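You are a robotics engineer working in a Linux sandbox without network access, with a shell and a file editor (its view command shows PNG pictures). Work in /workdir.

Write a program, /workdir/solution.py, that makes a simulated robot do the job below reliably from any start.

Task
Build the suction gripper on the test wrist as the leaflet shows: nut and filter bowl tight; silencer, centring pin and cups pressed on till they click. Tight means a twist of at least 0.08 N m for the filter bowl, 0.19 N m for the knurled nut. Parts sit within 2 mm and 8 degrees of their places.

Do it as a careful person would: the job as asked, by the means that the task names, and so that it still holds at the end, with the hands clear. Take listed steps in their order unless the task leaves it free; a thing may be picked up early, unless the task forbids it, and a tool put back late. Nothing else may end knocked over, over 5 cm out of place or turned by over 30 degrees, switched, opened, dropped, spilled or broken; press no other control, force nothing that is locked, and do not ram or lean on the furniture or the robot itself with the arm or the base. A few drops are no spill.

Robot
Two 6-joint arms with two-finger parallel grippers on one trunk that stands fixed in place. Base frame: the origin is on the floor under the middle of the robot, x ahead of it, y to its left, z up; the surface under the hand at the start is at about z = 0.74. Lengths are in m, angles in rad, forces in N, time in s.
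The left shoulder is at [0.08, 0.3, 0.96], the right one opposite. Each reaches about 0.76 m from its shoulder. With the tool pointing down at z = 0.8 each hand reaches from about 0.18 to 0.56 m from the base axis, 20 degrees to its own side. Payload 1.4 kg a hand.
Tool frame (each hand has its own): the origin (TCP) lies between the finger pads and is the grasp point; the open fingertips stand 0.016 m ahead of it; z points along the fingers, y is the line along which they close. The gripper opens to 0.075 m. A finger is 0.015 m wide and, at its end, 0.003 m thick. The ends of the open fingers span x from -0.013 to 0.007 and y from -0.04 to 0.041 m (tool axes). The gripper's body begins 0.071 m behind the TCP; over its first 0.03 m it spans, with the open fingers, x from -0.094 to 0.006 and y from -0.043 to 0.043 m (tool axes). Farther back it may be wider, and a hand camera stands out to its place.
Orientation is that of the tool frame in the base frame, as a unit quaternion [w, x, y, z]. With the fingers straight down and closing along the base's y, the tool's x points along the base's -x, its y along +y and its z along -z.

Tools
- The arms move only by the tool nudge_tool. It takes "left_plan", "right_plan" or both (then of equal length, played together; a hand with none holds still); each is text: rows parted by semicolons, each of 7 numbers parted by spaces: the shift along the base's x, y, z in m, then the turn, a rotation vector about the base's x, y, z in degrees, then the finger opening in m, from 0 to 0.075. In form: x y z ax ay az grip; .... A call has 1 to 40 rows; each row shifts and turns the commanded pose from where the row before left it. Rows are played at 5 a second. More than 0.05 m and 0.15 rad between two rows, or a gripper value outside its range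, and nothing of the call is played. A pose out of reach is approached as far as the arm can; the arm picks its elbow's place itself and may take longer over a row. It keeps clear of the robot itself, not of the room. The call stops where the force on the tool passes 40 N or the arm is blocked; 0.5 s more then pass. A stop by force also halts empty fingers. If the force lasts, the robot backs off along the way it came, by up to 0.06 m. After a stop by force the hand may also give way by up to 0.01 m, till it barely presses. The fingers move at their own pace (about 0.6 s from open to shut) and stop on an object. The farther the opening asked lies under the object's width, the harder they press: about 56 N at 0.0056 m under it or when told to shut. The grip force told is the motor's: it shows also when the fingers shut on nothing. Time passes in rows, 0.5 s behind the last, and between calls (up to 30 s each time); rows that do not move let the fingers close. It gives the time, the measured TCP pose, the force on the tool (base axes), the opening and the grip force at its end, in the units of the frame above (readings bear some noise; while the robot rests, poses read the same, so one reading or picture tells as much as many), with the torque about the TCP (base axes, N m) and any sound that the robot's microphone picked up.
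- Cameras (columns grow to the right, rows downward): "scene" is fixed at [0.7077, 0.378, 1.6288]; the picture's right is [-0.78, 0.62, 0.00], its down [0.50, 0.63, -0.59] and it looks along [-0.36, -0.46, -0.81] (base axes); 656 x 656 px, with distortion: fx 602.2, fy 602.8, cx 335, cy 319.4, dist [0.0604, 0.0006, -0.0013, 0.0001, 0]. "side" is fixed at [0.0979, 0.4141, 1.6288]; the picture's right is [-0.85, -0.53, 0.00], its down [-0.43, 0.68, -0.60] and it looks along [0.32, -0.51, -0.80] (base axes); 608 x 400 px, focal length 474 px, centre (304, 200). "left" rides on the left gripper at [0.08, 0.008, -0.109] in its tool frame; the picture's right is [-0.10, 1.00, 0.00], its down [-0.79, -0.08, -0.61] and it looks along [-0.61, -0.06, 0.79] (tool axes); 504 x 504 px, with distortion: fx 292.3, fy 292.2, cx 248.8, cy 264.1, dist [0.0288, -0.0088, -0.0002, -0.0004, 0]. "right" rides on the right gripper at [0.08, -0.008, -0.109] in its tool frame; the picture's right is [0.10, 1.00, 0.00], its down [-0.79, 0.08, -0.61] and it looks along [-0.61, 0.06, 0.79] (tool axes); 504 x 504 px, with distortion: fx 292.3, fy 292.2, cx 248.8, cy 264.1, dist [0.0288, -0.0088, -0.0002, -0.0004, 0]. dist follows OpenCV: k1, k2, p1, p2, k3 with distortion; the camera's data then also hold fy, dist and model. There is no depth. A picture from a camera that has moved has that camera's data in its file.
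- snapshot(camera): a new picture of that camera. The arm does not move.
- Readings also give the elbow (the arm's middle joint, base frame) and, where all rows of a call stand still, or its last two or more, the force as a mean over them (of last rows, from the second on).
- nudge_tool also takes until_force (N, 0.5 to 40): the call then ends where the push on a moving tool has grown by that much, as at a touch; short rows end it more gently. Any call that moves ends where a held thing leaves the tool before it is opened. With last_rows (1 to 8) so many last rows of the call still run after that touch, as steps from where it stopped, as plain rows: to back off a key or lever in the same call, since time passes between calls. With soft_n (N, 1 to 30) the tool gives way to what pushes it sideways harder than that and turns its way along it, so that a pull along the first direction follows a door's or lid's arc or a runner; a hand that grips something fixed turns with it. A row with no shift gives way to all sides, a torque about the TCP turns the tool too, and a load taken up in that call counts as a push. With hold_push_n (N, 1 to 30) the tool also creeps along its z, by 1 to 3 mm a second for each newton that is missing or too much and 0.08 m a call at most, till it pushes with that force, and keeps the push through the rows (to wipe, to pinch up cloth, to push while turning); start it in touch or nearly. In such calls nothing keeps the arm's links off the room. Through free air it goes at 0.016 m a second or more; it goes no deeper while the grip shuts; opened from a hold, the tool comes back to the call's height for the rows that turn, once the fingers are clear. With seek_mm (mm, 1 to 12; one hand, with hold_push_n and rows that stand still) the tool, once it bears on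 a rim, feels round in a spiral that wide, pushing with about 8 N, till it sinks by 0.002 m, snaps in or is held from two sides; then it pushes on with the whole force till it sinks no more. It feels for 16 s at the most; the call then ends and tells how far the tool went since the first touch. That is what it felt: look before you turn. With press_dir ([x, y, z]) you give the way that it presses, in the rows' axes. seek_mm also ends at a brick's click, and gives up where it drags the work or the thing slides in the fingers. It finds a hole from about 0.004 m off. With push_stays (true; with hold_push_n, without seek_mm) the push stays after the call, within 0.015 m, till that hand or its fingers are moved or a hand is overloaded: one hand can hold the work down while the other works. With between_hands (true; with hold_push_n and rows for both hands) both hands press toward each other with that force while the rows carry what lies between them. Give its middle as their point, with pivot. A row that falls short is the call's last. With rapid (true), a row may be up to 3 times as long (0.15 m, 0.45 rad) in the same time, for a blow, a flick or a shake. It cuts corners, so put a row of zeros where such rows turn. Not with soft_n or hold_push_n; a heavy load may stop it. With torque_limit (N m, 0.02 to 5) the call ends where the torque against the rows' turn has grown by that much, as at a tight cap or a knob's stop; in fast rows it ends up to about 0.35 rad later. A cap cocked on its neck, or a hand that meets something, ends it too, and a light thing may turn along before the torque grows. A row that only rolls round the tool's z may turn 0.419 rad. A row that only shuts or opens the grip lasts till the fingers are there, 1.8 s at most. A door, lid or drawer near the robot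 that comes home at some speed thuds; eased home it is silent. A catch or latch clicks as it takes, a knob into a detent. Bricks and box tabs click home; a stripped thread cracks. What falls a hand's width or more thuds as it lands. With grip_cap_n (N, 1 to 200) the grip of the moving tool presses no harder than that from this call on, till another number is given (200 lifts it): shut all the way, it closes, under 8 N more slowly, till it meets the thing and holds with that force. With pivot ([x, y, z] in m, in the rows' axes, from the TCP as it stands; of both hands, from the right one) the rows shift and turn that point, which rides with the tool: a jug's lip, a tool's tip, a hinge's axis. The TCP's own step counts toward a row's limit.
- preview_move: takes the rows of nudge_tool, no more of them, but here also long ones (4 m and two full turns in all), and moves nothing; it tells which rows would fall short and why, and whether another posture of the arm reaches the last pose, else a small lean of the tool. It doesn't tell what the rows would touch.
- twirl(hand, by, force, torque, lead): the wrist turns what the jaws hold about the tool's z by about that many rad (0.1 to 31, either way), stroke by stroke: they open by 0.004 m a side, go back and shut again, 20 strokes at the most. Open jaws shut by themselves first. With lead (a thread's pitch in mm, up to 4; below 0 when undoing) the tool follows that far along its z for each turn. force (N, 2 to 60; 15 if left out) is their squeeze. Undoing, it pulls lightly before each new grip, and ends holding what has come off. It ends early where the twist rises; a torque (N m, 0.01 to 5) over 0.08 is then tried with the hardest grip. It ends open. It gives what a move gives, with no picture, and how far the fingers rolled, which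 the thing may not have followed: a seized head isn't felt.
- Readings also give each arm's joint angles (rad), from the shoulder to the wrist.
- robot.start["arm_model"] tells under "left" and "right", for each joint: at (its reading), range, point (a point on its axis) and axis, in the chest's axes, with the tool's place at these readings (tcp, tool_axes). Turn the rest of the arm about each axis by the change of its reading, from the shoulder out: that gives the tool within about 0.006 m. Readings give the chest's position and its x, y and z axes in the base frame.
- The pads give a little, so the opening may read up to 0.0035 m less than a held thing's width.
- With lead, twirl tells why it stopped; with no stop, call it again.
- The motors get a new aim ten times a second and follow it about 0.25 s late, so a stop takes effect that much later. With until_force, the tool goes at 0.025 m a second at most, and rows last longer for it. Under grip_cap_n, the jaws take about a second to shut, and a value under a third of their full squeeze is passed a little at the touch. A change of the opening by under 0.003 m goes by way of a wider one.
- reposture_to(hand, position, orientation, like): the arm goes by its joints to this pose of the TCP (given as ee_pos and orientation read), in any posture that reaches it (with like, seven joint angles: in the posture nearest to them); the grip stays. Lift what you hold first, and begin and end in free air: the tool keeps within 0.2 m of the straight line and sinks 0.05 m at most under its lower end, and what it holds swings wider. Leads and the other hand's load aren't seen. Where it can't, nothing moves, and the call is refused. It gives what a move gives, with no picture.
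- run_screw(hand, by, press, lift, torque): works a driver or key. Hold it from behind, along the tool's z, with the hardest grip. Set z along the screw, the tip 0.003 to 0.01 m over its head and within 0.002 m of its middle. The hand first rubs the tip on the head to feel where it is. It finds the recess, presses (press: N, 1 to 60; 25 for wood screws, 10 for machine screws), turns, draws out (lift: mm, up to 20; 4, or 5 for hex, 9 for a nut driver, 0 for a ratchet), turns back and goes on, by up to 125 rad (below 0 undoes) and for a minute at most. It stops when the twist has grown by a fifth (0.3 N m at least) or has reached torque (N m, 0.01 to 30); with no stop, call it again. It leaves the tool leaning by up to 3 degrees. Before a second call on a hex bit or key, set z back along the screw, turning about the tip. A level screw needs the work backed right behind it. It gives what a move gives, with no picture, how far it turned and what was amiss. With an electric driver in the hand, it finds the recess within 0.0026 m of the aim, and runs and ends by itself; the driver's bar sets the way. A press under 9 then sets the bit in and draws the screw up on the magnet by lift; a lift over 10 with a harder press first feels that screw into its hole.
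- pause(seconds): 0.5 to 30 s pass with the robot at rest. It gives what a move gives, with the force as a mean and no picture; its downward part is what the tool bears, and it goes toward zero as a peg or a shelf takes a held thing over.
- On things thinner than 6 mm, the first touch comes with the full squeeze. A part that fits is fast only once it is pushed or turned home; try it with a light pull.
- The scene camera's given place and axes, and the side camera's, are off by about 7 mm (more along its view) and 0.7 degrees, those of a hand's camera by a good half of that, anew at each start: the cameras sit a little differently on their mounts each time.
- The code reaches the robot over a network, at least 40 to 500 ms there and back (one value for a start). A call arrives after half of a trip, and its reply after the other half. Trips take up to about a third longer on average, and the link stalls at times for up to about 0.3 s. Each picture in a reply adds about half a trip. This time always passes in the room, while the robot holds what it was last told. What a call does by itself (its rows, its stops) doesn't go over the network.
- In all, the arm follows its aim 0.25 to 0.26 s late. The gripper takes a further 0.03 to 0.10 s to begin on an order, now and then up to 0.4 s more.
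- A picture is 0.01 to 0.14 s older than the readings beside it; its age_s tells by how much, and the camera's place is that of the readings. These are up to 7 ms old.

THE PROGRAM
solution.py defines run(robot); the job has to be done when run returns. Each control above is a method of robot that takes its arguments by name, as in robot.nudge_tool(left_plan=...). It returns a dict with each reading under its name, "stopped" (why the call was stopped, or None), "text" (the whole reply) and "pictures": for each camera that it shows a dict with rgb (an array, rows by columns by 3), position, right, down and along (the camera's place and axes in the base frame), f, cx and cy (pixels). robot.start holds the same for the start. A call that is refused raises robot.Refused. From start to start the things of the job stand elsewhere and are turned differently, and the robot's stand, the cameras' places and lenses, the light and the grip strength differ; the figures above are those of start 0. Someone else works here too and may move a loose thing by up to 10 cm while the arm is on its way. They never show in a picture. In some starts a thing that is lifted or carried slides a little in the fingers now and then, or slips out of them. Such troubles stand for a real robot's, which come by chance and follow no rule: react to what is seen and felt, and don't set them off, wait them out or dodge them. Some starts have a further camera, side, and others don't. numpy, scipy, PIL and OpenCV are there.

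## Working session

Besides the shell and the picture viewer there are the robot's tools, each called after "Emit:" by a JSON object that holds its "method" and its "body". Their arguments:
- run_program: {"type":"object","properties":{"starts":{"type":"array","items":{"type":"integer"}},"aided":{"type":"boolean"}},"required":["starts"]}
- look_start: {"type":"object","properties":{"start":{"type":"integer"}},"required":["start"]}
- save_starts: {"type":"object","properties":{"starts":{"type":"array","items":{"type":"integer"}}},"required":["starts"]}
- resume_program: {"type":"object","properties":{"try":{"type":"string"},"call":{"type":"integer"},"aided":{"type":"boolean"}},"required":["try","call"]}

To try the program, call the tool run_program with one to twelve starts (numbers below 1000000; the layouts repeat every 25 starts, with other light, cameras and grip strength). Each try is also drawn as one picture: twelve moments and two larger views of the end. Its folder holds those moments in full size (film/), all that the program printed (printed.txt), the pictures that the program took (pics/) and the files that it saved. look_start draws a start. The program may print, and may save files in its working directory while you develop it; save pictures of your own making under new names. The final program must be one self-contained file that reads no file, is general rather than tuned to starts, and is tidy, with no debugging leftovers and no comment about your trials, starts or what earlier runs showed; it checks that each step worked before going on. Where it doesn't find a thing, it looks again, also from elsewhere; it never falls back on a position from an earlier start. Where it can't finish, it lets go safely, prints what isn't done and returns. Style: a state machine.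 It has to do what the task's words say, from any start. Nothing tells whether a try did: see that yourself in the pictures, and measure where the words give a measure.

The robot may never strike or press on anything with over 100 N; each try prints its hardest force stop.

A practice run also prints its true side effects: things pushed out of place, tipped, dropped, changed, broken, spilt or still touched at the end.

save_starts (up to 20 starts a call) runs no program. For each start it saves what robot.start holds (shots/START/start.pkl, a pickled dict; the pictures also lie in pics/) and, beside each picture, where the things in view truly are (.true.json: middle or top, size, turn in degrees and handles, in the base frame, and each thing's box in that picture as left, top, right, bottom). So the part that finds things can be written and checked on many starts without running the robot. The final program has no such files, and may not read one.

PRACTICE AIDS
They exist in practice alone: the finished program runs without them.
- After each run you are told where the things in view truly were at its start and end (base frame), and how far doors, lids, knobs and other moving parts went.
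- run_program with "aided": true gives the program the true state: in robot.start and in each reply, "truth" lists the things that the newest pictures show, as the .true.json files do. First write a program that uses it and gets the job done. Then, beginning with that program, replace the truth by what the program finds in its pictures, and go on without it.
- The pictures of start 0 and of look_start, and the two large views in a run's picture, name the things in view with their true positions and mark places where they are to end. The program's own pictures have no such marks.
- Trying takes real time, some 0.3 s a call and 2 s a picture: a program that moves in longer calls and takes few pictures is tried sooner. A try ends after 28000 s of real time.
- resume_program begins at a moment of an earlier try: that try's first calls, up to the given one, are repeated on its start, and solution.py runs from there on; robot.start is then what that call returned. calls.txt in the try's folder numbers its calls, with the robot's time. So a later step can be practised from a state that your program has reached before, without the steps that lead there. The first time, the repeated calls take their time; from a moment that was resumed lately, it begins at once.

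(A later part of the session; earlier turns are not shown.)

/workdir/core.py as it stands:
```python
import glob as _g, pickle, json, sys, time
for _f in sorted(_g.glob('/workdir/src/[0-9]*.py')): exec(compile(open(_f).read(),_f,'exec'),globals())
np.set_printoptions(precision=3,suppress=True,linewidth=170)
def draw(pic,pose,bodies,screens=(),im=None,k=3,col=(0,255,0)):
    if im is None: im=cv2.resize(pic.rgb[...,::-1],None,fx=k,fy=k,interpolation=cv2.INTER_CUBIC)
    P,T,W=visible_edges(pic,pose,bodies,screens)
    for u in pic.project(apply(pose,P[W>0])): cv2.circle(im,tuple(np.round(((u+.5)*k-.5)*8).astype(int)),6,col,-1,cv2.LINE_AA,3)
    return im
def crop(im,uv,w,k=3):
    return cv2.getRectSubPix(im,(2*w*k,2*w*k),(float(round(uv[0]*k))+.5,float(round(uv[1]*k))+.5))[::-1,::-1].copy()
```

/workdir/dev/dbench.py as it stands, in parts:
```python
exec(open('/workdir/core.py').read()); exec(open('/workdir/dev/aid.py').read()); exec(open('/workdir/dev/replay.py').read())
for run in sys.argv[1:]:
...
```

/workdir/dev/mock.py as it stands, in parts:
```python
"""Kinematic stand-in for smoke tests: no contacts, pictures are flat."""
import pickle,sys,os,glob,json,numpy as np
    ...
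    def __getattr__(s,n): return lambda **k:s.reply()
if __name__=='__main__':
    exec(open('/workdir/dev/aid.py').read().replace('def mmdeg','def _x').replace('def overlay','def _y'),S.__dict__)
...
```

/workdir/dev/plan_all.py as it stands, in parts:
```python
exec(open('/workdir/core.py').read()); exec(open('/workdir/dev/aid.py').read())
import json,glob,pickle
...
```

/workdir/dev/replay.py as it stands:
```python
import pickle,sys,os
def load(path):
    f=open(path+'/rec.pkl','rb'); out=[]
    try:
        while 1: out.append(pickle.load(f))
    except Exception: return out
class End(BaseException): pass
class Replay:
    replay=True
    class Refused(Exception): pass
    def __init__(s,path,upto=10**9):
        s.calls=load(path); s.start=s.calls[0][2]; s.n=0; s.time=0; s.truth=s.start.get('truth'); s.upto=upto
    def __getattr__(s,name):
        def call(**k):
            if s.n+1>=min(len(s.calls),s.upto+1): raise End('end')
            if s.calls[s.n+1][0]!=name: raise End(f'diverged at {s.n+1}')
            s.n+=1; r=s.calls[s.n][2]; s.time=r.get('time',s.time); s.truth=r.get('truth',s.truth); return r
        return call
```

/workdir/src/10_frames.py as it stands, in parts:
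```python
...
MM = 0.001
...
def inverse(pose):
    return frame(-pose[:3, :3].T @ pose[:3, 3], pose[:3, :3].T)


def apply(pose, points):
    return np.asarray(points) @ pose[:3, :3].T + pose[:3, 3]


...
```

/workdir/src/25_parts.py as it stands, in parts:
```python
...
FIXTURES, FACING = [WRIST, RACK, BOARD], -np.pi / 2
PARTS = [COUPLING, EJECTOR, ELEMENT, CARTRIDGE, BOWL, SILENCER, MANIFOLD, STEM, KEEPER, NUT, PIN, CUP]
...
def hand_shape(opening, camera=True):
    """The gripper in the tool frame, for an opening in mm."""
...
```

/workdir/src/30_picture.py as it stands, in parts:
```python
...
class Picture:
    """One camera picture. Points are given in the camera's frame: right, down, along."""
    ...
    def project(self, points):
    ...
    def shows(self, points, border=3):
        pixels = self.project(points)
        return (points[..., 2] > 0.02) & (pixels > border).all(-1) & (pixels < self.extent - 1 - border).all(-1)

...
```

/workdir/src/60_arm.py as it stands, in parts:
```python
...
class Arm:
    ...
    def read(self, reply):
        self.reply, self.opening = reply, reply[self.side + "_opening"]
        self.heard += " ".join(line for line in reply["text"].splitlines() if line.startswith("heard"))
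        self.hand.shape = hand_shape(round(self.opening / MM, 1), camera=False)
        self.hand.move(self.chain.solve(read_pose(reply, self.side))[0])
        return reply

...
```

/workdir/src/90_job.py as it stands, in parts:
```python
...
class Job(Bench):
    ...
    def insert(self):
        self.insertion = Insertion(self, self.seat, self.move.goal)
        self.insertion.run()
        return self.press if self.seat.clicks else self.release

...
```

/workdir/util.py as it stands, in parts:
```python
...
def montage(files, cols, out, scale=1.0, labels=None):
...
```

```bash
cd /workdir && cat > dev/ov.py <<'E'
"""ov.py RUN n1,n2.. [half-width] [zoom] [raw]: pictures of looks with the models drawn, cropped round the part"""
exec(open('/workdir/core.py').read()); exec(open('/workdir/dev/replay.py').read()); sys.path.insert(0,'/workdir'); from util import *
K={k.name:k for k in PARTS+FIXTURES}
def views(run):
    f=open(run+'/views.pkl','rb'); out={}
    try:
        while 1: v=pickle.load(f); out[v[0]]=v
    except Exception: return out
if __name__=='__main__':
    a=sys.argv[1:]+[None]*4; ims=[]; w=int(a[2] or 75); k=float(a[3] or 2)
    for spec in a[0].split('+'):
      run,ns=spec.split(':'); run='runs/'+run.replace('s','_start'); C=load(run); V=views(run)
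      for n in map(int,ns.split(',')):
        n=min(V,key=lambda m:abs(m-n)); _,side,op,cam,hand,things=V[n]; pic=Picture(C[n][2]['pictures'][side]); v=inverse(cam)
        B=[(K[nm].shape,v@p,me) for nm,p,me in things]+[(hand_shape(round(op/MM,1),False),v@hand,False)]
        im=cv2.resize(pic.rgb[...,::-1],None,fx=k,fy=k,interpolation=cv2.INTER_CUBIC)
        if a[1]!='raw':
          for sh,p,me in B:
            if pic.shows(apply(p,sh.corners)).any(): draw(pic,p,[(sh,np.eye(4))],[(s2,p2) for s2,p2,_ in B if s2 is not sh or p2 is not p],im,k,(0,0,255) if me else (0,255,0))
        c=[apply(p,sh.middle) for sh,p,me in B if me]; uv=pic.project(c[0]) if c and w<250 else np.array([252,252.])
        im=cv2.getRectSubPix(im,(int(2*w*k),)*2,(float(round(uv[0]*k)),float(round(uv[1]*k))))[::-1,::-1].copy(); cv2.putText(im,str(n),(2,12),0,.45,(0,255,255)); ims.append(im)
    montage(ims,max(1,min(len(ims),int(1600/(2*w*k)))),'v/a.png')
E
export OMP_NUM_THREADS=1; grep -E "^(57|59|80|82|86|92) .*look" runs/021_start5/log.txt | cut -c1-220;  grep -E "look.*coup" runs/021_start39/log.txt | sed -n 12,22p | cut -c1-220; python dev/ov.py 021s5:59,86+021s26:200 ov 130 2
```

```text
57 112.0   look coup:+0.54/214/0 wris:+0.58/349/3 7/7 true [0.362, -0.051, 0.775] [0.765, 0.785] yaw -38.0 tilt 1 err [-0.3 -0.6 -1.2]
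59 117.6   look coup:+0.58/215/0 wris:+0.61/664/0 9/9 true [0.49, -0.102, 0.914] [0.904, 0.924] yaw -89.0 tilt 0 err [ 0.5 -1.2 -0.9]
80 155.8   look coup:+0.57/189/0 wris:+0.56/643/0 7/7 true [0.493, -0.103, 0.819] [0.809, 0.829] yaw -90.0 tilt 1 err [ 0.1 -0.2 -1.3]
82 159.3   look coup:+0.56/188/0 wris:+0.59/611/1 7/7 true [0.493, -0.103, 0.808] [0.798, 0.818] yaw -90.0 tilt 1 err [ 0.2 -0.6 -1.2]
86 164.4   look coup:+0.57/187/0 wris:+0.59/613/1 7/7 true [0.493, -0.103, 0.808] [0.798, 0.818] yaw -90.0 tilt 1 err [ 0.5 -0.5 -1.3]
92 178.7   look coup:+0.55/188/0 wris:+0.61/613/1 7/7 true [0.493, -0.103, 0.808] [0.798, 0.818] yaw -90.0 tilt 1 err [ 0.6 -0.3 -1.5]
78 178.7   look coup:+0.53/216/0  4/4 true [0.324, -0.016, 0.778] [0.769, 0.788] yaw 0.0 tilt 0 err [ 0.   0.1 -0.7]
80 184.9   look coup:+0.57/216/0 wris:+0.56/646/1 8/8 true [0.49, -0.054, 0.913] [0.903, 0.923] yaw -89.0 tilt 1 err [ 0.6 -0.5 -0.9]
82 188.3   look coup:+0.56/216/0 wris:+0.57/629/2 8/8 true [0.493, -0.053, 0.898] [0.888, 0.908] yaw -90.0 tilt 1 err [ 0.5 -0.4 -1.4]
84 191.2   look coup:+0.54/216/0 wris:+0.55/623/0 7/8 bowl:-0.56/38/0 true [0.493, -0.053, 0.888] [0.877, 0.898] yaw -90.0 tilt 2 err [ 0.6 -0.6 -1.2]
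86 196.5   look coup:+0.54/190/0 wris:+0.54/626/0 7/7 true [0.493, -0.053, 0.816] [0.806, 0.825] yaw -90.0 tilt 0 err [ 0.5 -0.4 -1.5]
88 199.9   look coup:+0.52/190/0 wris:+0.56/602/0 7/7 true [0.493, -0.053, 0.808] [0.799, 0.818] yaw -90.0 tilt 0 err [ 0.2 -0.5 -0.8]
90 202.4   look coup:+0.53/190/0 wris:+0.56/604/0 7/7 true [0.493, -0.053, 0.809] [0.798, 0.819] yaw -90.0 tilt 1 err [ 0.3 -0.5 -1.6]
92 205.3   look coup:+0.54/190/0 wris:+0.56/604/0 7/7 true [0.493, -0.053, 0.809] [0.799, 0.818] yaw -90.0 tilt 1 err [ 0.5 -0.4 -1.6]
95 212.6   look coup:+0.53/190/0 wris:+0.57/604/1 7/7 true [0.493, -0.053, 0.809] [0.799, 0.818] yaw -90.0 tilt 0 err [ 0.7 -0.5 -1.6]
98 220.1   look coup:+0.54/190/0 wris:+0.56/604/1 7/7 true [0.493, -0.053, 0.809] [0.798, 0.819] yaw -91.0 tilt 1 err [ 0.3 -0.7 -1.6]
102 231.4   look coup:+0.56/215/0 wris:+0.52/640/0 8/8 true [0.493, -0.053, 0.91] [0.9, 0.921] yaw -90.0 tilt 1 err [ 0.6 -0.5 -1.1]
```

View /workdir/v/a.png

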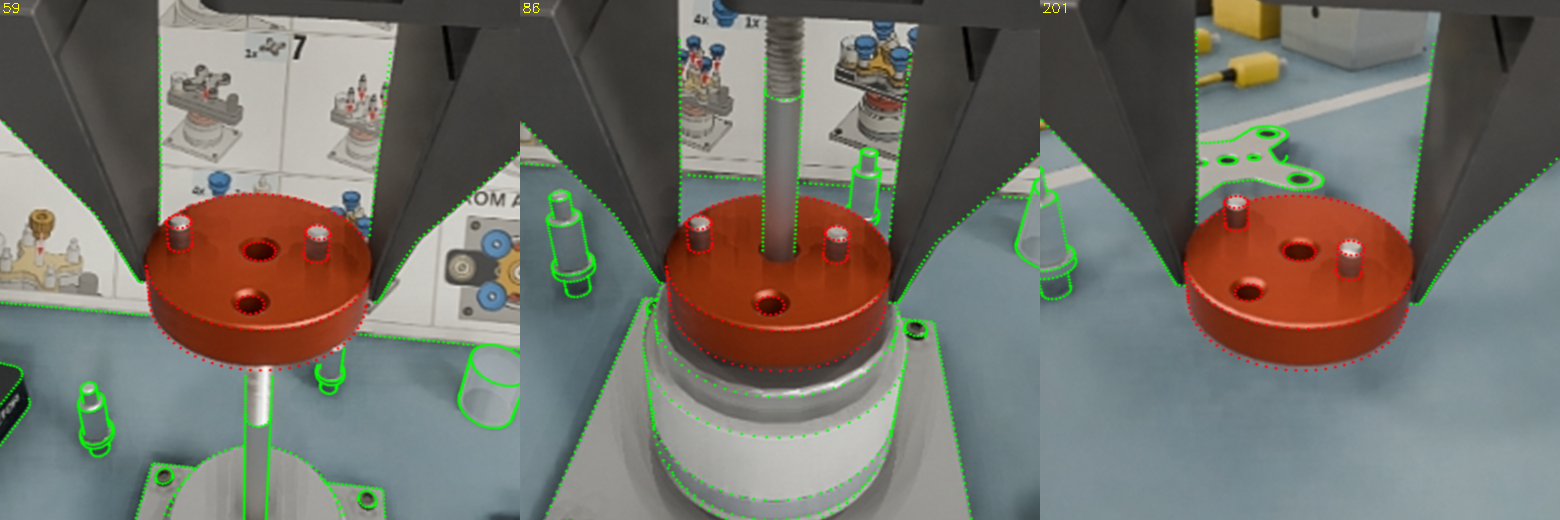

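```bash
cd /workdir && for r in runs/016_start*; do grep -E "pushed 3|RESULT" $r/log.txt | head -4| cut -c1-90; done; grep -E "\* coup|===== (check|TROU)" runs/021_start39/log.txt | sed -n 8,26p | cut -c1-110;  grep -E "^8[1-6] " runs/021_start5/log.txt | grep lag | cut -c1-160
```

```text
49 93.6 * coupling pushed 3 [ 0.   0.1 55.4  0.2 -0.1  0.1] [1.9, -1.3, 7.5] 
53 99.2 RESULT coupling True [ 0.5 -0.1 55.  -0.1 -0.6 -0. ]
120 218.6 * ejector body pushed 3 [-0.5  0.1 67.7 -0.1 -0.1  0. ] [-9.1, 3.2, -0.1] 
124 224.7 RESULT ejector body True [ 0.1  0.3 67.8  0.  -0.3  0.4]
27 45.1 * coupling pushed 3 [ 0.7 -0.1 58.5 -0.  -0.3 -0.1] [3.3, -1.9, 3.3] 
31 50.3 RESULT coupling True [-0.8 -0.4 55.9  0.1 -0.3 -0.2]
59 102.7 * ejector body pushed 3 [-0.2 -0.3 67.9 -0.2  0.1 -0.1] [8.0, -2.5, 1.0] 
63 108.7 RESULT ejector body True [-0.   0.1 67.7 -0.1  1.1 -0.3]
31 57.0 * coupling pushed 3 [ 0.1 -0.3 55.3 -0.1 -0.2  0. ] [-6.6, 4.5, 2.7] 
35 62.2 RESULT coupling True [ 0.3 -0.5 54.8 -0.4 -0.6  0.1]
100 185.8 * ejector body pushed 3 [ 0.1  1.  66.5  0.1  0.   0.1] [4.7, 2.3, -1.8] 
104 191.7 RESULT ejector body True [ 0.6  0.4 66.6  0.2 -0.3  0.3]
30 57.9 * coupling pushed 3 [ 0.8  0.6 58.3  0.2 -0.2  0.3] [-6.9, -1.3, 3.9] 
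34 64.6 RESULT coupling True [-0.2 -0.2 55.3  0.3 -0.3  0. ]
60 120.2 * ejector body pushed 3 [-0.3  0.2 66.9  0.1 -0.  -0.1] [4.0, 0.5, 7.8] 
64 127.7 RESULT ejector body True [ 0.3 -0.2 66.8  0.2 -0.3  0.1]
31 52.2 * coupling pushed 3 [ 1.2  0.2 58.5  0.1 -0.4  0.1] [5.8, 2.3, 3.7] 
35 57.9 RESULT coupling True [-0.2 -0.  55.7  0.2 -0.4 -0. ]
95 212.6 * coup push True [ 0.9  0.1 58.8 -0.1 -0.6  0.2] [4.3, 1.7, 12.3] 
98 220.1 * coup push True [ 0.4 -0.1 58.8 -0.3  0.   0.1] [-7.2, -2.9, 8.5] 
99 225.9 ===== TROUBLE the coupling doesn't go home
104 233.7 * coup run True [  1.    0.5 156.8   0.1   0.   -0.4] [8.0, 6.0, 1.0] 
106 236.7 * coup enter True [  0.4   0.6 150.2   0.3  -0.1  -0.4] [7.5, 4.0, 0.8] 
112 247.0 * coup enter True [  1.5   2.  144.6   0.4  -0.5   0.2] [0.2, 0.2, 1.9] 
114 252.9 * coup enter True [  0.1  -0.4 131.3  -0.6   0.5   0. ] [-0.3, 0.0, 0.4] 
116 258.0 * coup pass_gate True [ 0.5  0.3 67.9 -0.1 -0.1  0.1] [1.1, 0.2, 0.8] 
118 261.7 * coup pass_gate True [ 0.3 -0.  58.7  0.2 -0.5  0. ] [-0.6, 0.2, 5.8] 
120 264.3 * coup settle True [ 0.3 -0.1 58.8  0.1 -0.2 -0. ] [-8.5, -4.2, 0.6] 
122 267.1 * coup push True [ 0.3 -0.  58.9  0.1 -0.2 -0.1] [-8.0, -5.3, 1.0] 
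125 274.7 * coup push True [ 0.4 -0.1 58.9  0.  -0.2 -0.1] [2.1, 0.4, 9.8] 
128 282.4 * coup push True [ 0.9  0.  58.9  0.1 -0.6 -0.1] [1.2, 1.7, 14.2] 
129 288.0 ===== TROUBLE the coupling doesn't go home
154 335.9 * coup run True [ -1.6   3.4 162.7   0.4  -0.3   0.5] [-7.4, -5.2, -2.3] 
156 339.3 * coup enter True [  1.9   1.9 151.6   0.5  -0.5   0.1] [0.6, 0.1, 1.2] 
162 349.5 * coup enter True [ -0.2   0.2 133.4  -0.1   1.1   0.2] [-2.7, -1.5, 0.5] 
164 354.6 * coup pass_gate True [ 0.4 -0.  66.7  0.2 -0.   0.1] [1.3, -1.3, 2.1] 
166 358.4 * coup pass_gate True [ 0.5  0.  57.2  0.2 -0.2 -0. ] [2.5, 0.7, 6.0] 
81 159.3     follow pass_gate 9 r lag [7, 32, 9, -13, -12, -12] F [0.6, 1.2, 6.0] T [-0.03, -0.06, 0.06] op 54.8/51  
83 161.8     follow settle 4 r lag [-5, 31, 5, -17, -14, -10] F [0.3, -0.8, 5.3] T [0.18, -0.04, 0.1] op 54.8/51  
85 164.4     follow push 5 r lag [-6, 37, 11, -8, 6, -9] F [-1.0, -1.2, 6.3] T [0.14, -0.07, 0.04] op 54.8/52  
```

```bash
cd /workdir && ls && wc -l src/*
```

```text
ba0.pkl
ba0.py
ba1.pkl
ba1.py
ba2.log
ba2.pkl
build.py
build_dev.py
cal0.py
cams.pkl
core.py
dev
fing.py
finger.pkl
geo.py
geomodel.py
pics
resume.txt
runs
shots
show_ba.py
solution.py
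src
start0
survey.py
t1.py
util.py
v
views.pkl
x_views.py
xlib.py
    13 src/00_head.py
    94 src/10_frames.py
   118 src/20_shape.py
   138 src/25_parts.py
   216 src/30_picture.py
   130 src/35_search.py
   100 src/40_kinematics.py
   178 src/50_world.py
   191 src/60_arm.py
   273 src/70_plan.py
    37 src/75_seats.py
   162 src/80_cell.py
   272 src/85_skills.py
   118 src/87_screw.py
   246 src/90_job.py
  2286 total
```

```bash
cd /workdir && cat src/90_job.py src/85_skills.py
```

```text
# ---------------------------------------------------------------- the state machine

MOST_ATTEMPTS, MOST_SETBACKS, MOST_VIEWS = 14, 10, 90


class GiveUp(Exception):
    """The job can't be finished."""


class Job(Bench):
    """Each state is a method that does one step, checks it and returns the next state."""

    def __init__(self, robot):
        super().__init__(robot)
        self.seats, self.seat, self.part, self.move, self.insertion = leaflet(), None, None, None, None
        self.attempts, self.setbacks, self.views, self.trouble, self.regrasp = 0, 0, 0, None, False
        self.lookouts = [(y, turn) for turn in (0.0, 0.5, -0.5) for y in (-0.2, 0.1, -0.45, 0.35)]
        self.trials, self.tour, self.early = list(itertools.product(self.arms, (0.4, -0.4))), [], []

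    def run(self):
        state = self.locate
        while state:
            try:
                state = state()
            except GiveUp as reason:
                print(f"Giving up: {reason}.")
                state = self.abandon
            except (Trouble, self.robot.Refused) as trouble:
                self.trouble, state = trouble, self.recover

    # -- finding things

    def glance(self, point, distance, turn=0.0, arms=None):
        if self.go_to_view(point, distance, turn, arms):
            self.look(self.arm, search=True)

    def locate(self):
        """Looks from high up for the test wrist and the leaflet."""
        if self.lookouts and not self.bodies(BOARD):
            y, turn = self.lookouts.pop(0)
            self.glance(np.array([0.5, y, TABLE]), 0.4, turn)
            return self.locate
        if not self.wrist:
            raise GiveUp("the test wrist wasn't found")
        self.lookouts, self.unseen = [], 0.05
        self.trials.sort(key=lambda trial: trial[0] is not self.arm)
        return self.calibrate

    def calibrate(self):
        """Shows each arm the test wrist from two sides, which tells how far the arm is off its readings."""
        if not self.trials:
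            return self.begin_survey
        arm, turn = self.trials.pop(0)
        self.glance(apply(self.wrist.pose, UP * 0.04), 0.28, turn, [arm])
        return self.calibrate

    def begin_survey(self):
        rows = [(x, y) for k, y in enumerate((0.11, 0.29, -0.07, -0.25)) for x in (0.11, -0.04, -0.19)[::(-1) ** k]]
        self.tour = [(np.r_[self.wrist.pose[:2, 3] + row, TABLE], turn) for turn in (0.0, 0.6, -0.6) for row in rows]
        self.views, self.unseen = 0, 0.05
        return self.survey

    def survey(self):
        """Looks round until every part has been seen twice, or there is nowhere left to look."""
        unsure = [part for part in self.loose() if not part.sure and part.visits < 2]
        self.views += 1
        if self.views > MOST_VIEWS or not (unsure or self.missing() and (self.hints or self.tour)):
            self.hints, self.tour, self.unseen = [], [], 0.0
            self.early = [part for part in self.loose() if part.sure and (not stands(part.pose) or self.walled_in(part))]
            return self.choose
        if unsure:
            part = min(unsure, key=lambda part: np.linalg.norm((part.pose - self.arm.hand.pose)[:2, 3]))
            part.visits += 1
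            self.glance(part.pose[:3, 3], 0.24, 0.4 * (-1) ** part.visits)
        elif self.hints:
            self.glance(self.hints.pop(), 0.27)
        else:
            point, turn = self.tour.pop(0)
            self.toppled.update(self.missing() if turn else ())
            self.glance(point, 0.27, turn)
        return self.survey

    # -- deciding

    def open_seat(self, kind=None):
        """The next seat to be filled, of all or for a kind of part; of like ones, the farthest from the robot."""
        seats = [seat for seat in self.seats if not seat.done and kind in (None, seat.kind)]
        return max((seat for seat in seats if seat.kind is seats[0].kind), default=None,
                   key=lambda seat: round(self.place_of(seat)[0, 3] / 0.02))

    def walled_in(self, part):
        """Whether the growing gripper would keep the hand from the part."""
        if not self.open_seat(part.kind) or np.linalg.norm((part.pose - self.wrist.pose)[:2, 3]) > 0.25:
            return False
        last = max(k for k, seat in enumerate(self.seats) if seat.kind is part.kind)
        coming = [(seat.kind.shape, self.place_of(seat)) for seat in self.seats[:last] if not seat.part]
        earlier = [other for other in self.loose() if PARTS.index(other.kind) <= PARTS.index(part.kind)]
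        now, then = (Carry(self.arms, self.obstacles(*earlier, further=further), part).least() for further in ([], coming))
        return then > max(now + 1, 1.5 * EASY)

    def neighbours(self, parts):
        return [other for other in self.loose() if other not in parts and self.open_seat(other.kind) and any(
            np.linalg.norm((other.pose - part.pose)[:2, 3]) < 0.06 + part.shape.radius + other.shape.radius for part in parts)]

    def plan(self, part, may_seat=True):
        seat = self.open_seat(part.kind)
        goals = alike(part.kind, self.place_of(seat))
        return Carry(self.arms, self.obstacles(part), part).best(goals, seat.rise, may_seat and seat is self.seat)

    def choose(self):
        """Picks the next move: first what can't wait, then the part that is due, else what stands in its way."""
        self.seat, self.part, self.attempts = self.open_seat(), None, self.attempts + 1
        if not self.seat:
            return self.finish
        if self.attempts > MOST_ATTEMPTS:
            raise GiveUp(f"the {self.seat.kind.name} couldn't be fitted")
        if self.seat.part:
            return self.screw
        if self.hints and self.missing():
            return self.begin_survey
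        due = self.loose(self.seat.kind)
        early = [part for part in self.loose() if part in self.early and self.open_seat(part.kind)]
        for part in early * (self.attempts < MOST_ATTEMPTS / 2) + due + self.neighbours(due):
            self.part, self.move = part, self.plan(part, stands(part.pose))
            if self.move.arm:
                return self.approach
        raise GiveUp(f"the {self.seat.kind.name} " + ("can't be reached" if due else "wasn't found"))

    # -- moving a part

    def approach(self):
        """Hovers over the part. If it isn't quite as it was thought to be, the move is planned anew."""
        part, move, before = self.part, self.move, self.part.local
        self.use(move.arm)
        self.travel(move.arm, shifted(part.pose @ move.grasp, UP * HOVER), move.opening)
        self.sight(part, search=bool(self.missing()))
        step = step_between(before, part.local)
        changed = np.linalg.norm(step[:3]) > 6 * MM or np.linalg.norm(step[3:6 if part.kind.period else 5]) > 5 * DEG
        return self.choose if changed else self.pick

    def pick(self):
        self.regrasp = not stands(self.part.pose)
        self.take(self.part, self.move.grasp)
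        return self.carry

    def carry(self):
        """Plans the way on with the part as it really lies in the fingers."""
        self.regrasp |= self.check_load() is False
        self.move = self.plan(self.part, not self.regrasp)
        if not self.move.arm:
            raise Trouble(f"there is no place for the {self.part.kind.name}")
        return self.insert if self.move.home else self.relay

    def relay(self):
        self.set_down(self.move.goal)
        self.early = [part for part in self.early if part is not self.part or not stands(part.pose)]
        return self.choose

    def insert(self):
        self.insertion = Insertion(self, self.seat, self.move.goal)
        self.insertion.run()
        return self.press if self.seat.clicks else self.release

    def press(self):
        self.insertion.press()
        return self.release

    def release(self):
        self.let_go(self.wrist)
        return self.check

    def check(self):
        """Makes sure that the part sits where it belongs, if need be from other sides."""
        seat, part, insertion = self.seat, self.part, self.insertion
        for turn in (None, 0.5, -0.5):
            if turn is None or self.go_to_view(part.pose[:3, 3], 0.22, turn):
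                there, offset = self.look(self.arm, part, spread(2, 3)), insertion.offset
                if there and np.hypot(*offset[:2]) < SEAT_SLACK and offset[2] < seat.loose + SEAT_SLACK:
                    break
        else:
            if there and self.plan(part).arm:
                self.move = self.plan(part)
                return self.approach
            raise Lost(f"the {part.kind.name} isn't in its seat")
        lift = max(offset[2] - seat.height, 0) if seat.torque else 0
        part.put(self.carrier_of(seat), seat.local @ frame(UP * lift, yaw=insertion.yaw), SEATED)
        part.seat, seat.part, self.part = seat, part, None
        return self.screw if seat.torque else self.done

    def screw(self):
        Screwing(self, self.seat).run()
        return self.done

    def done(self):
        self.seat.done, self.attempts, self.setbacks, self.insertion = True, 0, 0, None
        return self.choose

    # -- when something goes wrong

    def recover(self):
        """Gets the hand clear. A part that it still holds is tried once more, then taken anew; a lost one is sought."""
        arm, part, self.setbacks = self.arm, self.part, self.setbacks + 1
        if self.setbacks > MOST_SETBACKS:
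            raise GiveUp(self.trouble)
        arm.relax()
        if self.holds():
            self.regrasp |= self.setbacks % 2 == 0
            self.lift()
            return self.carry
        if arm.load or part and isinstance(self.trouble, Lost):
            self.toppled.add(part.kind)
            self.forget(part)
            arm.load = self.part = None
        if arm.opening > 2 * MM and arm.grip == 0:
            arm.set_grip(min(arm.opening + 2 * RELEASE_GAP + 2 * MM, WIDE_OPEN))
        if self.wrist and arm.hand.pose[2, 3] < TABLE + 0.2:
            self.lift()
        return self.locate if self.lookouts else self.calibrate if self.trials else self.survey if self.tour else self.choose

    def abandon(self):
        """Puts down what is held and clears the hands."""
        with contextlib.suppress(Trouble, self.robot.Refused):
            if self.holds():
                self.lift()
                move = self.plan(self.arm.load, False)
                if move.arm:
                    self.set_down(move.goal)
        with contextlib.suppress(Trouble, self.robot.Refused):
            if self.holds():
                pose = self.arm.hand.pose
                drop = apply(self.arm.load.pose, self.arm.load.shape.corners)[:, 2].min() - TABLE
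                with contextlib.suppress(Stopped):
                    self.arm.follow(self.arm.line(shifted(pose, -UP * drop), 0.005), touching=True, until_force=12)
                self.let_go(self.world.table)
        return self.finish

    def finish(self):
        for arm in sorted(self.arms, key=lambda arm: arm is not self.arm):
            with contextlib.suppress(Trouble, self.robot.Refused):
                self.park(arm)
        undone = [seat.kind.name + " (not tight)" * bool(seat.part) for seat in self.seats if not seat.done]
        print("Not done: " + ", ".join(undone) if undone else "The suction gripper is built.")


def run(robot):
    Job(robot).run()
# ---------------------------------------------------------------- handling

SEATED = spread((0.25, 0.25, 0.3), (0.2, 0.2, 0.7))
SEAT_SLACK = 2 * MM
GRASP_ERRORS = np.r_[1.8 * MM, 1.8 * MM, 1.3 * MM, 2.5 * DEG, 2.5 * DEG, 2.5 * DEG]
GATE_ERRORS = np.r_[0.55 * MM, 0.55 * MM, 2 * MM, 1.5 * DEG, 1.5 * DEG, 1.5 * DEG]
PECKS = np.array([(0, 0), (0, 0), (1, 0), (-1, 0), (0, 1), (0, -1), (1.8, 0), (-1.8, 0), (0.9, 1.5), (-0.9, -1.5)]) * MM
OVER_GATE = 3 * MM


class Lost(Trouble):
    """The part isn't where it was thought to be."""


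def nudge_of(part):
    """The covariance of a small step that a part on the table may have made."""
    step = spread((5, 5, 0.01), (0.01, 0.01, 8)) if stands(part.pose) else spread((5, 5, 2), (14, 14, 10))
    return about(part.shape.middle * UP, in_own_axes(part.pose, step))


def slide_of(part, size):
    """The covariance of a slide between the pads."""
    step = adjoint(inverse(part.local)) @ about(PAD, spread((2 * size, 0.5, 2 * size), (1.5, 3 * size, 1.5)))
    return step @ adjoint(inverse(part.local)).T + spread(0.3, (0.3, 0.3, 1.5))


class Bench(Cell):
    """The things that the hands can do. One arm works at a time, and the other is parked."""

    def __init__(self, robot):
        super().__init__(robot)
        self.arm, self.unseen = self.arms[1], STUD_TOP * MM

    def obstacles(self, *without, further=()):
        return Obstacles(self.world, self.wrist, without, self.unseen, further)

    def carrier_of(self, seat):
        return seat.base.part if seat.base else self.wrist

    def place_of(self, seat):
        carrier = self.carrier_of(seat)
        return carrier.pose @ seat.local if carrier else self.wrist.pose @ seat.nominal

    def unsettle(self):
        """The plates on the stud may have turned within their play."""
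        for body in self.world.things():
            if body.seat and body.kind.period:
                body.doubt(spread((0.1, 0.1, 0), (0, 0, 0.7)))

    def travel(self, arm, pose, opening=None):
        if arm.hand.solve(pose)[1] < 0.02:
            raise Trouble("a place is out of reach")
        self.travel_to(arm, arm.hand.joints_for(pose), opening)

    def travel_to(self, arm, joints, opening=None):
        shortfall, stations = find_way(arm, self.obstacles(), joints, max(arm.opening, opening or 0))
        if shortfall > 0.012:
            raise Trouble("there is no clear way")
        if stations:
            arm.follow(arm.legs(stations), grips=opening)

    def park(self, arm):
        joints = np.array([0.35 if arm.side == "right" else -0.35, -0.1, 1.95, 0.9, np.pi / 2, 0])
        if np.abs(arm.joints - joints).max() > 0.1:
            self.arm = arm
            self.travel_to(arm, joints)

    def use(self, arm):
        for other in self.arms:
            if other is not arm:
                self.park(other)
        self.arm = arm

    def go_to_view(self, point, distance, turn=0.0, arms=None):
        """Brings a hand camera to bear on the point. Tells whether any can."""
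        arms = arms or sorted(self.arms, key=lambda arm: arm is not self.arm)
        for further in (0, 0.04, 0.08):
            arm, pose = best_view(arms, self.obstacles(), point, distance + further, turn)
            if arm:
                self.use(arm)
                self.travel(arm, pose, 0.0)
                return True
        return False

    def sight(self, part, search=False):
        """Looks at a part that should be at rest where it was last seen."""
        if self.look(self.arm, part, nudge_of(part), search=search) is False:
            raise Lost(f"the {part.kind.name} isn't where it was")

    def take(self, part, grasp):
        arm = self.arm
        arm.follow(arm.line(shifted(part.pose @ grasp, UP * 0.014)))
        self.sight(part)
        arm.follow(arm.line(part.pose @ grasp, 0.004))
        arm.trim(part.pose @ grasp, PAD, GRASP_ERRORS, 3)
        self.look(arm, part, nudge_of(part))
        arm.trim(part.pose @ grasp, PAD, 1.5 * GRASP_ERRORS, 2)
        self.grip(part)
        self.lift()

    def grip(self, part):
        """Shuts the fingers, which centres the part between them and squares it to their pads."""
        arm = self.arm
        arm.relax(0.0)
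        if not -5 * MM < arm.opening - part.kind.width < 3 * MM:
            raise Lost(f"the fingers missed the {part.kind.name}")
        part.hand_over(arm.hand, np.zeros((6, 6)))
        part.doubt(in_own_axes(part.local, spread((0.3, 2, 0.3), (1.5, 0.5, 1.5))))
        across, own = part.local[1, :3], self.world.own(part)
        middle = UP * part.kind.heights[0]
        rates = [np.r_[across, np.cross(middle, across)] @ own, np.r_[0, 0, 0, np.cross(UP, across)] @ own]
        self.world.measure(np.array(rates), -np.array([apply(part.local, middle)[1], across[2]]),
                           np.diag([0.4 * MM, 0.6 * DEG]) ** 2)
        arm.load = part

    def holds(self):
        return self.arm.load and self.arm.opening > self.arm.load.kind.width - 5 * MM

    def check_load(self, also=()):
        """Looks how the load lies in the fingers now. Tells of it as see does."""
        arm, part = self.arm, self.arm.load
        if not self.holds():
            raise Lost(f"the {part.kind.name} has left the fingers")
        part.doubt(spread(0.3, 0.6) if arm.touching else spread(0.1, 0.15))
        there = self.look(arm, part, slide_of(part, 1), also)
        return self.see(arm, self.picture, part, slide_of(part, 3)) if there is False else there

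    def let_go(self, parent):
        arm, part = self.arm, self.arm.load
        arm.relax()
        part.hand_over(parent, spread(1, 2))
        arm.set_grip(min(WIDE_OPEN, part.kind.width + 2 * RELEASE_GAP))
        arm.load = None
        self.lift()

    def lift(self):
        """Takes the hand up, and a load off the stud. Where the arm can't reach that, it goes back along its fingers."""
        arm, length = self.arm, 0.03
        if arm.load:
            x, y, z = arm.load.pose[:3, 3] - self.wrist.pose[:3, 3]
            length = max(length, (STUD_TOP * MM + APPROACH - z) * (np.hypot(x, y) < 0.008))
        pose = shifted(arm.hand.pose, UP * length)
        if arm.hand.solve(pose)[1] < JOINT_ROOM and length == 0.03:
            pose = arm.hand.pose @ frame(-UP * length)
        arm.follow(arm.line(pose, 0.007))

    def set_down(self, goal):
        arm, part, table = self.arm, self.arm.load, self.world.table
        rest = inverse(table.pose) @ goal
        self.travel(arm, shifted(goal, UP * 0.025) @ inverse(part.local))
        for height, pace in ((0.006, 0.006), (-0.004, 0.002)):
            self.check_load()
            arm.follow(arm.line(shifted(table.pose @ rest, UP * height) @ inverse(part.local), pace), touching=height < 0)
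        self.check_load()
        self.let_go(table)
        pose = frame(np.r_[part.local[:2, 3], rest[2, 3]], rotation(UP * yaw_of(part.local @ inverse(rest))) @ rest[:3, :3])
        self.sight(self.place(part.kind, pose, 2, part))


class Insertion:
    """Takes a held part down into its seat."""

    def __init__(self, bench, seat, goal):
        self.bench, self.arm, self.seat, self.part = bench, bench.arm, seat, bench.arm.load
        self.yaw = yaw_of(inverse(bench.place_of(seat)) @ goal)
        if seat.kind.period:
            self.yaw -= wrap(self.yaw, seat.kind.period)

    @property
    def origin(self):
        """The seat's frame, taken down to the foot of the test wrist."""
        place = self.bench.place_of(self.seat)
        return frame(place[:3, 3] - UP * self.seat.height, yaw=yaw_of(place) + self.yaw)

    @property
    def offset(self):
        return base_step(self.origin, self.part.pose)

    @property
    def point(self):
        return self.part.local[:3, 3]

    def tool(self, height, shift=(0, 0), yaw=0.0):
        return shifted(self.origin @ frame(UP * height, yaw=yaw), np.r_[shift, 0]) @ inverse(self.part.local)

    def look(self):
        if self.arm.touching:
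            self.bench.unsettle()
        return self.bench.check_load([self.seat.base.part] if self.seat.base else [])

    def run(self):
        self.arm.heard = ""
        self.bench.travel(self.arm, self.tool(self.seat.gates[0] + APPROACH))
        if self.look() is False:
            raise Trouble(f"the {self.part.kind.name} has shifted in the fingers")
        self.enter(self.seat.gates[0])
        for gate in self.seat.gates[1:]:
            self.pass_gate(gate)
        self.settle()

    def enter(self, gate):
        """Lines the part up in free air and lowers it by the shoulder alone, which keeps to a known arc."""
        arm = self.arm
        for peck in PECKS:
            arm.follow(arm.line(self.tool(gate + OVER_GATE + MM), 0.003))
            self.look()
            arc = arm.chain.rates(arm.joints, self.part.pose[:3, 3])[:3, 1]
            outward = unit(arm.hand.pose[:2, 0] * -1)
            shift = peck @ np.array([outward, outward[::-1] * (-1, 1)]) + arc[:2] / arc[2] * (OVER_GATE + MM)
            arm.trim(self.tool(gate + OVER_GATE, shift), self.point, GATE_ERRORS)
            arm.inch(np.eye(6)[1] * (gate - 7 * MM - self.offset[2]) / arc[2], 5, touching=True)
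            self.look()
            if self.offset[2] < gate - 2.5 * MM:
                return
            self.wiggle(5)
            self.look()
            if self.offset[2] < gate - 2.5 * MM:
                return
            arm.follow(arm.line(self.tool(gate + 0.012), 0.005))
        raise Trouble(f"the {self.part.kind.name} doesn't go on")

    def wiggle(self, force, radius=0.025):
        """Bears down and circles with the wrist."""
        arm = self.arm
        rates = arm.chain.rates(arm.joints, self.part.pose[:3, 3])
        middle = arm.joints + arm.sag(arm.joints) + arm.friction.lead(np.eye(6)[1]) - force * rates[2] / STIFFNESS
        angles = np.arange(16) * np.pi / 4
        circle_ = np.zeros((16, 6))
        circle_[:, 3], circle_[:, 4] = radius * np.cos(angles), radius * np.sin(angles)
        arm.play([middle, *(middle + circle_), middle, middle], touching=True)

    def pass_gate(self, gate):
        """Goes on down a pin that already guides the part, to where its turn must match too."""
        arm = self.arm
        for yaw in np.array([0, 0, 1.2, -1.2, 2.5, -2.5]) * DEG:
            arm.follow(arm.line(self.tool(gate + OVER_GATE, yaw=yaw), 0.005), touching=True)
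            self.look()
            arm.follow(arm.line(self.tool(max(gate - 7 * MM, self.seat.height - 2 * MM), yaw=yaw), 0.002), force=2)
            self.look()
            if self.offset[2] < gate - 2.5 * MM:
                return
            self.wiggle(5)
            self.look()
            if self.offset[2] < gate - 2.5 * MM:
                return
        raise Trouble(f"the {self.part.kind.name} doesn't go down")

    def settle(self):
        """Lowers the part till something carries it, and checks that this is its seat."""
        rest, before = self.seat.loose, np.inf
        while rest + 2 * MM < self.offset[2] < before - 4 * MM:
            before = self.offset[2]
            self.arm.follow(self.arm.line(self.tool(max(before - 10 * MM, rest - MM)), 0.003), force=1)
            self.look()
        for force in (3, 6, 10):
            self.push(force)
            if self.offset[2] < rest + SEAT_SLACK:
                return
            self.wiggle(force)
        raise Trouble(f"the {self.part.kind.name} doesn't go home")

    def push(self, force):
        self.arm.follow([self.arm.hand.joints_for(self.tool(self.offset[2] - 2 * MM))] * 4, force=force)
        self.look()

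    def press(self):
        """Presses ever harder, till the part clicks."""
        forces = [5, 8, 12, 16, 20, 25, 30]
        while "snap" not in self.arm.heard and "click" not in self.arm.heard:
            if not forces:
                raise Trouble(f"the {self.part.kind.name} doesn't click")
            self.push(forces.pop(0))
```

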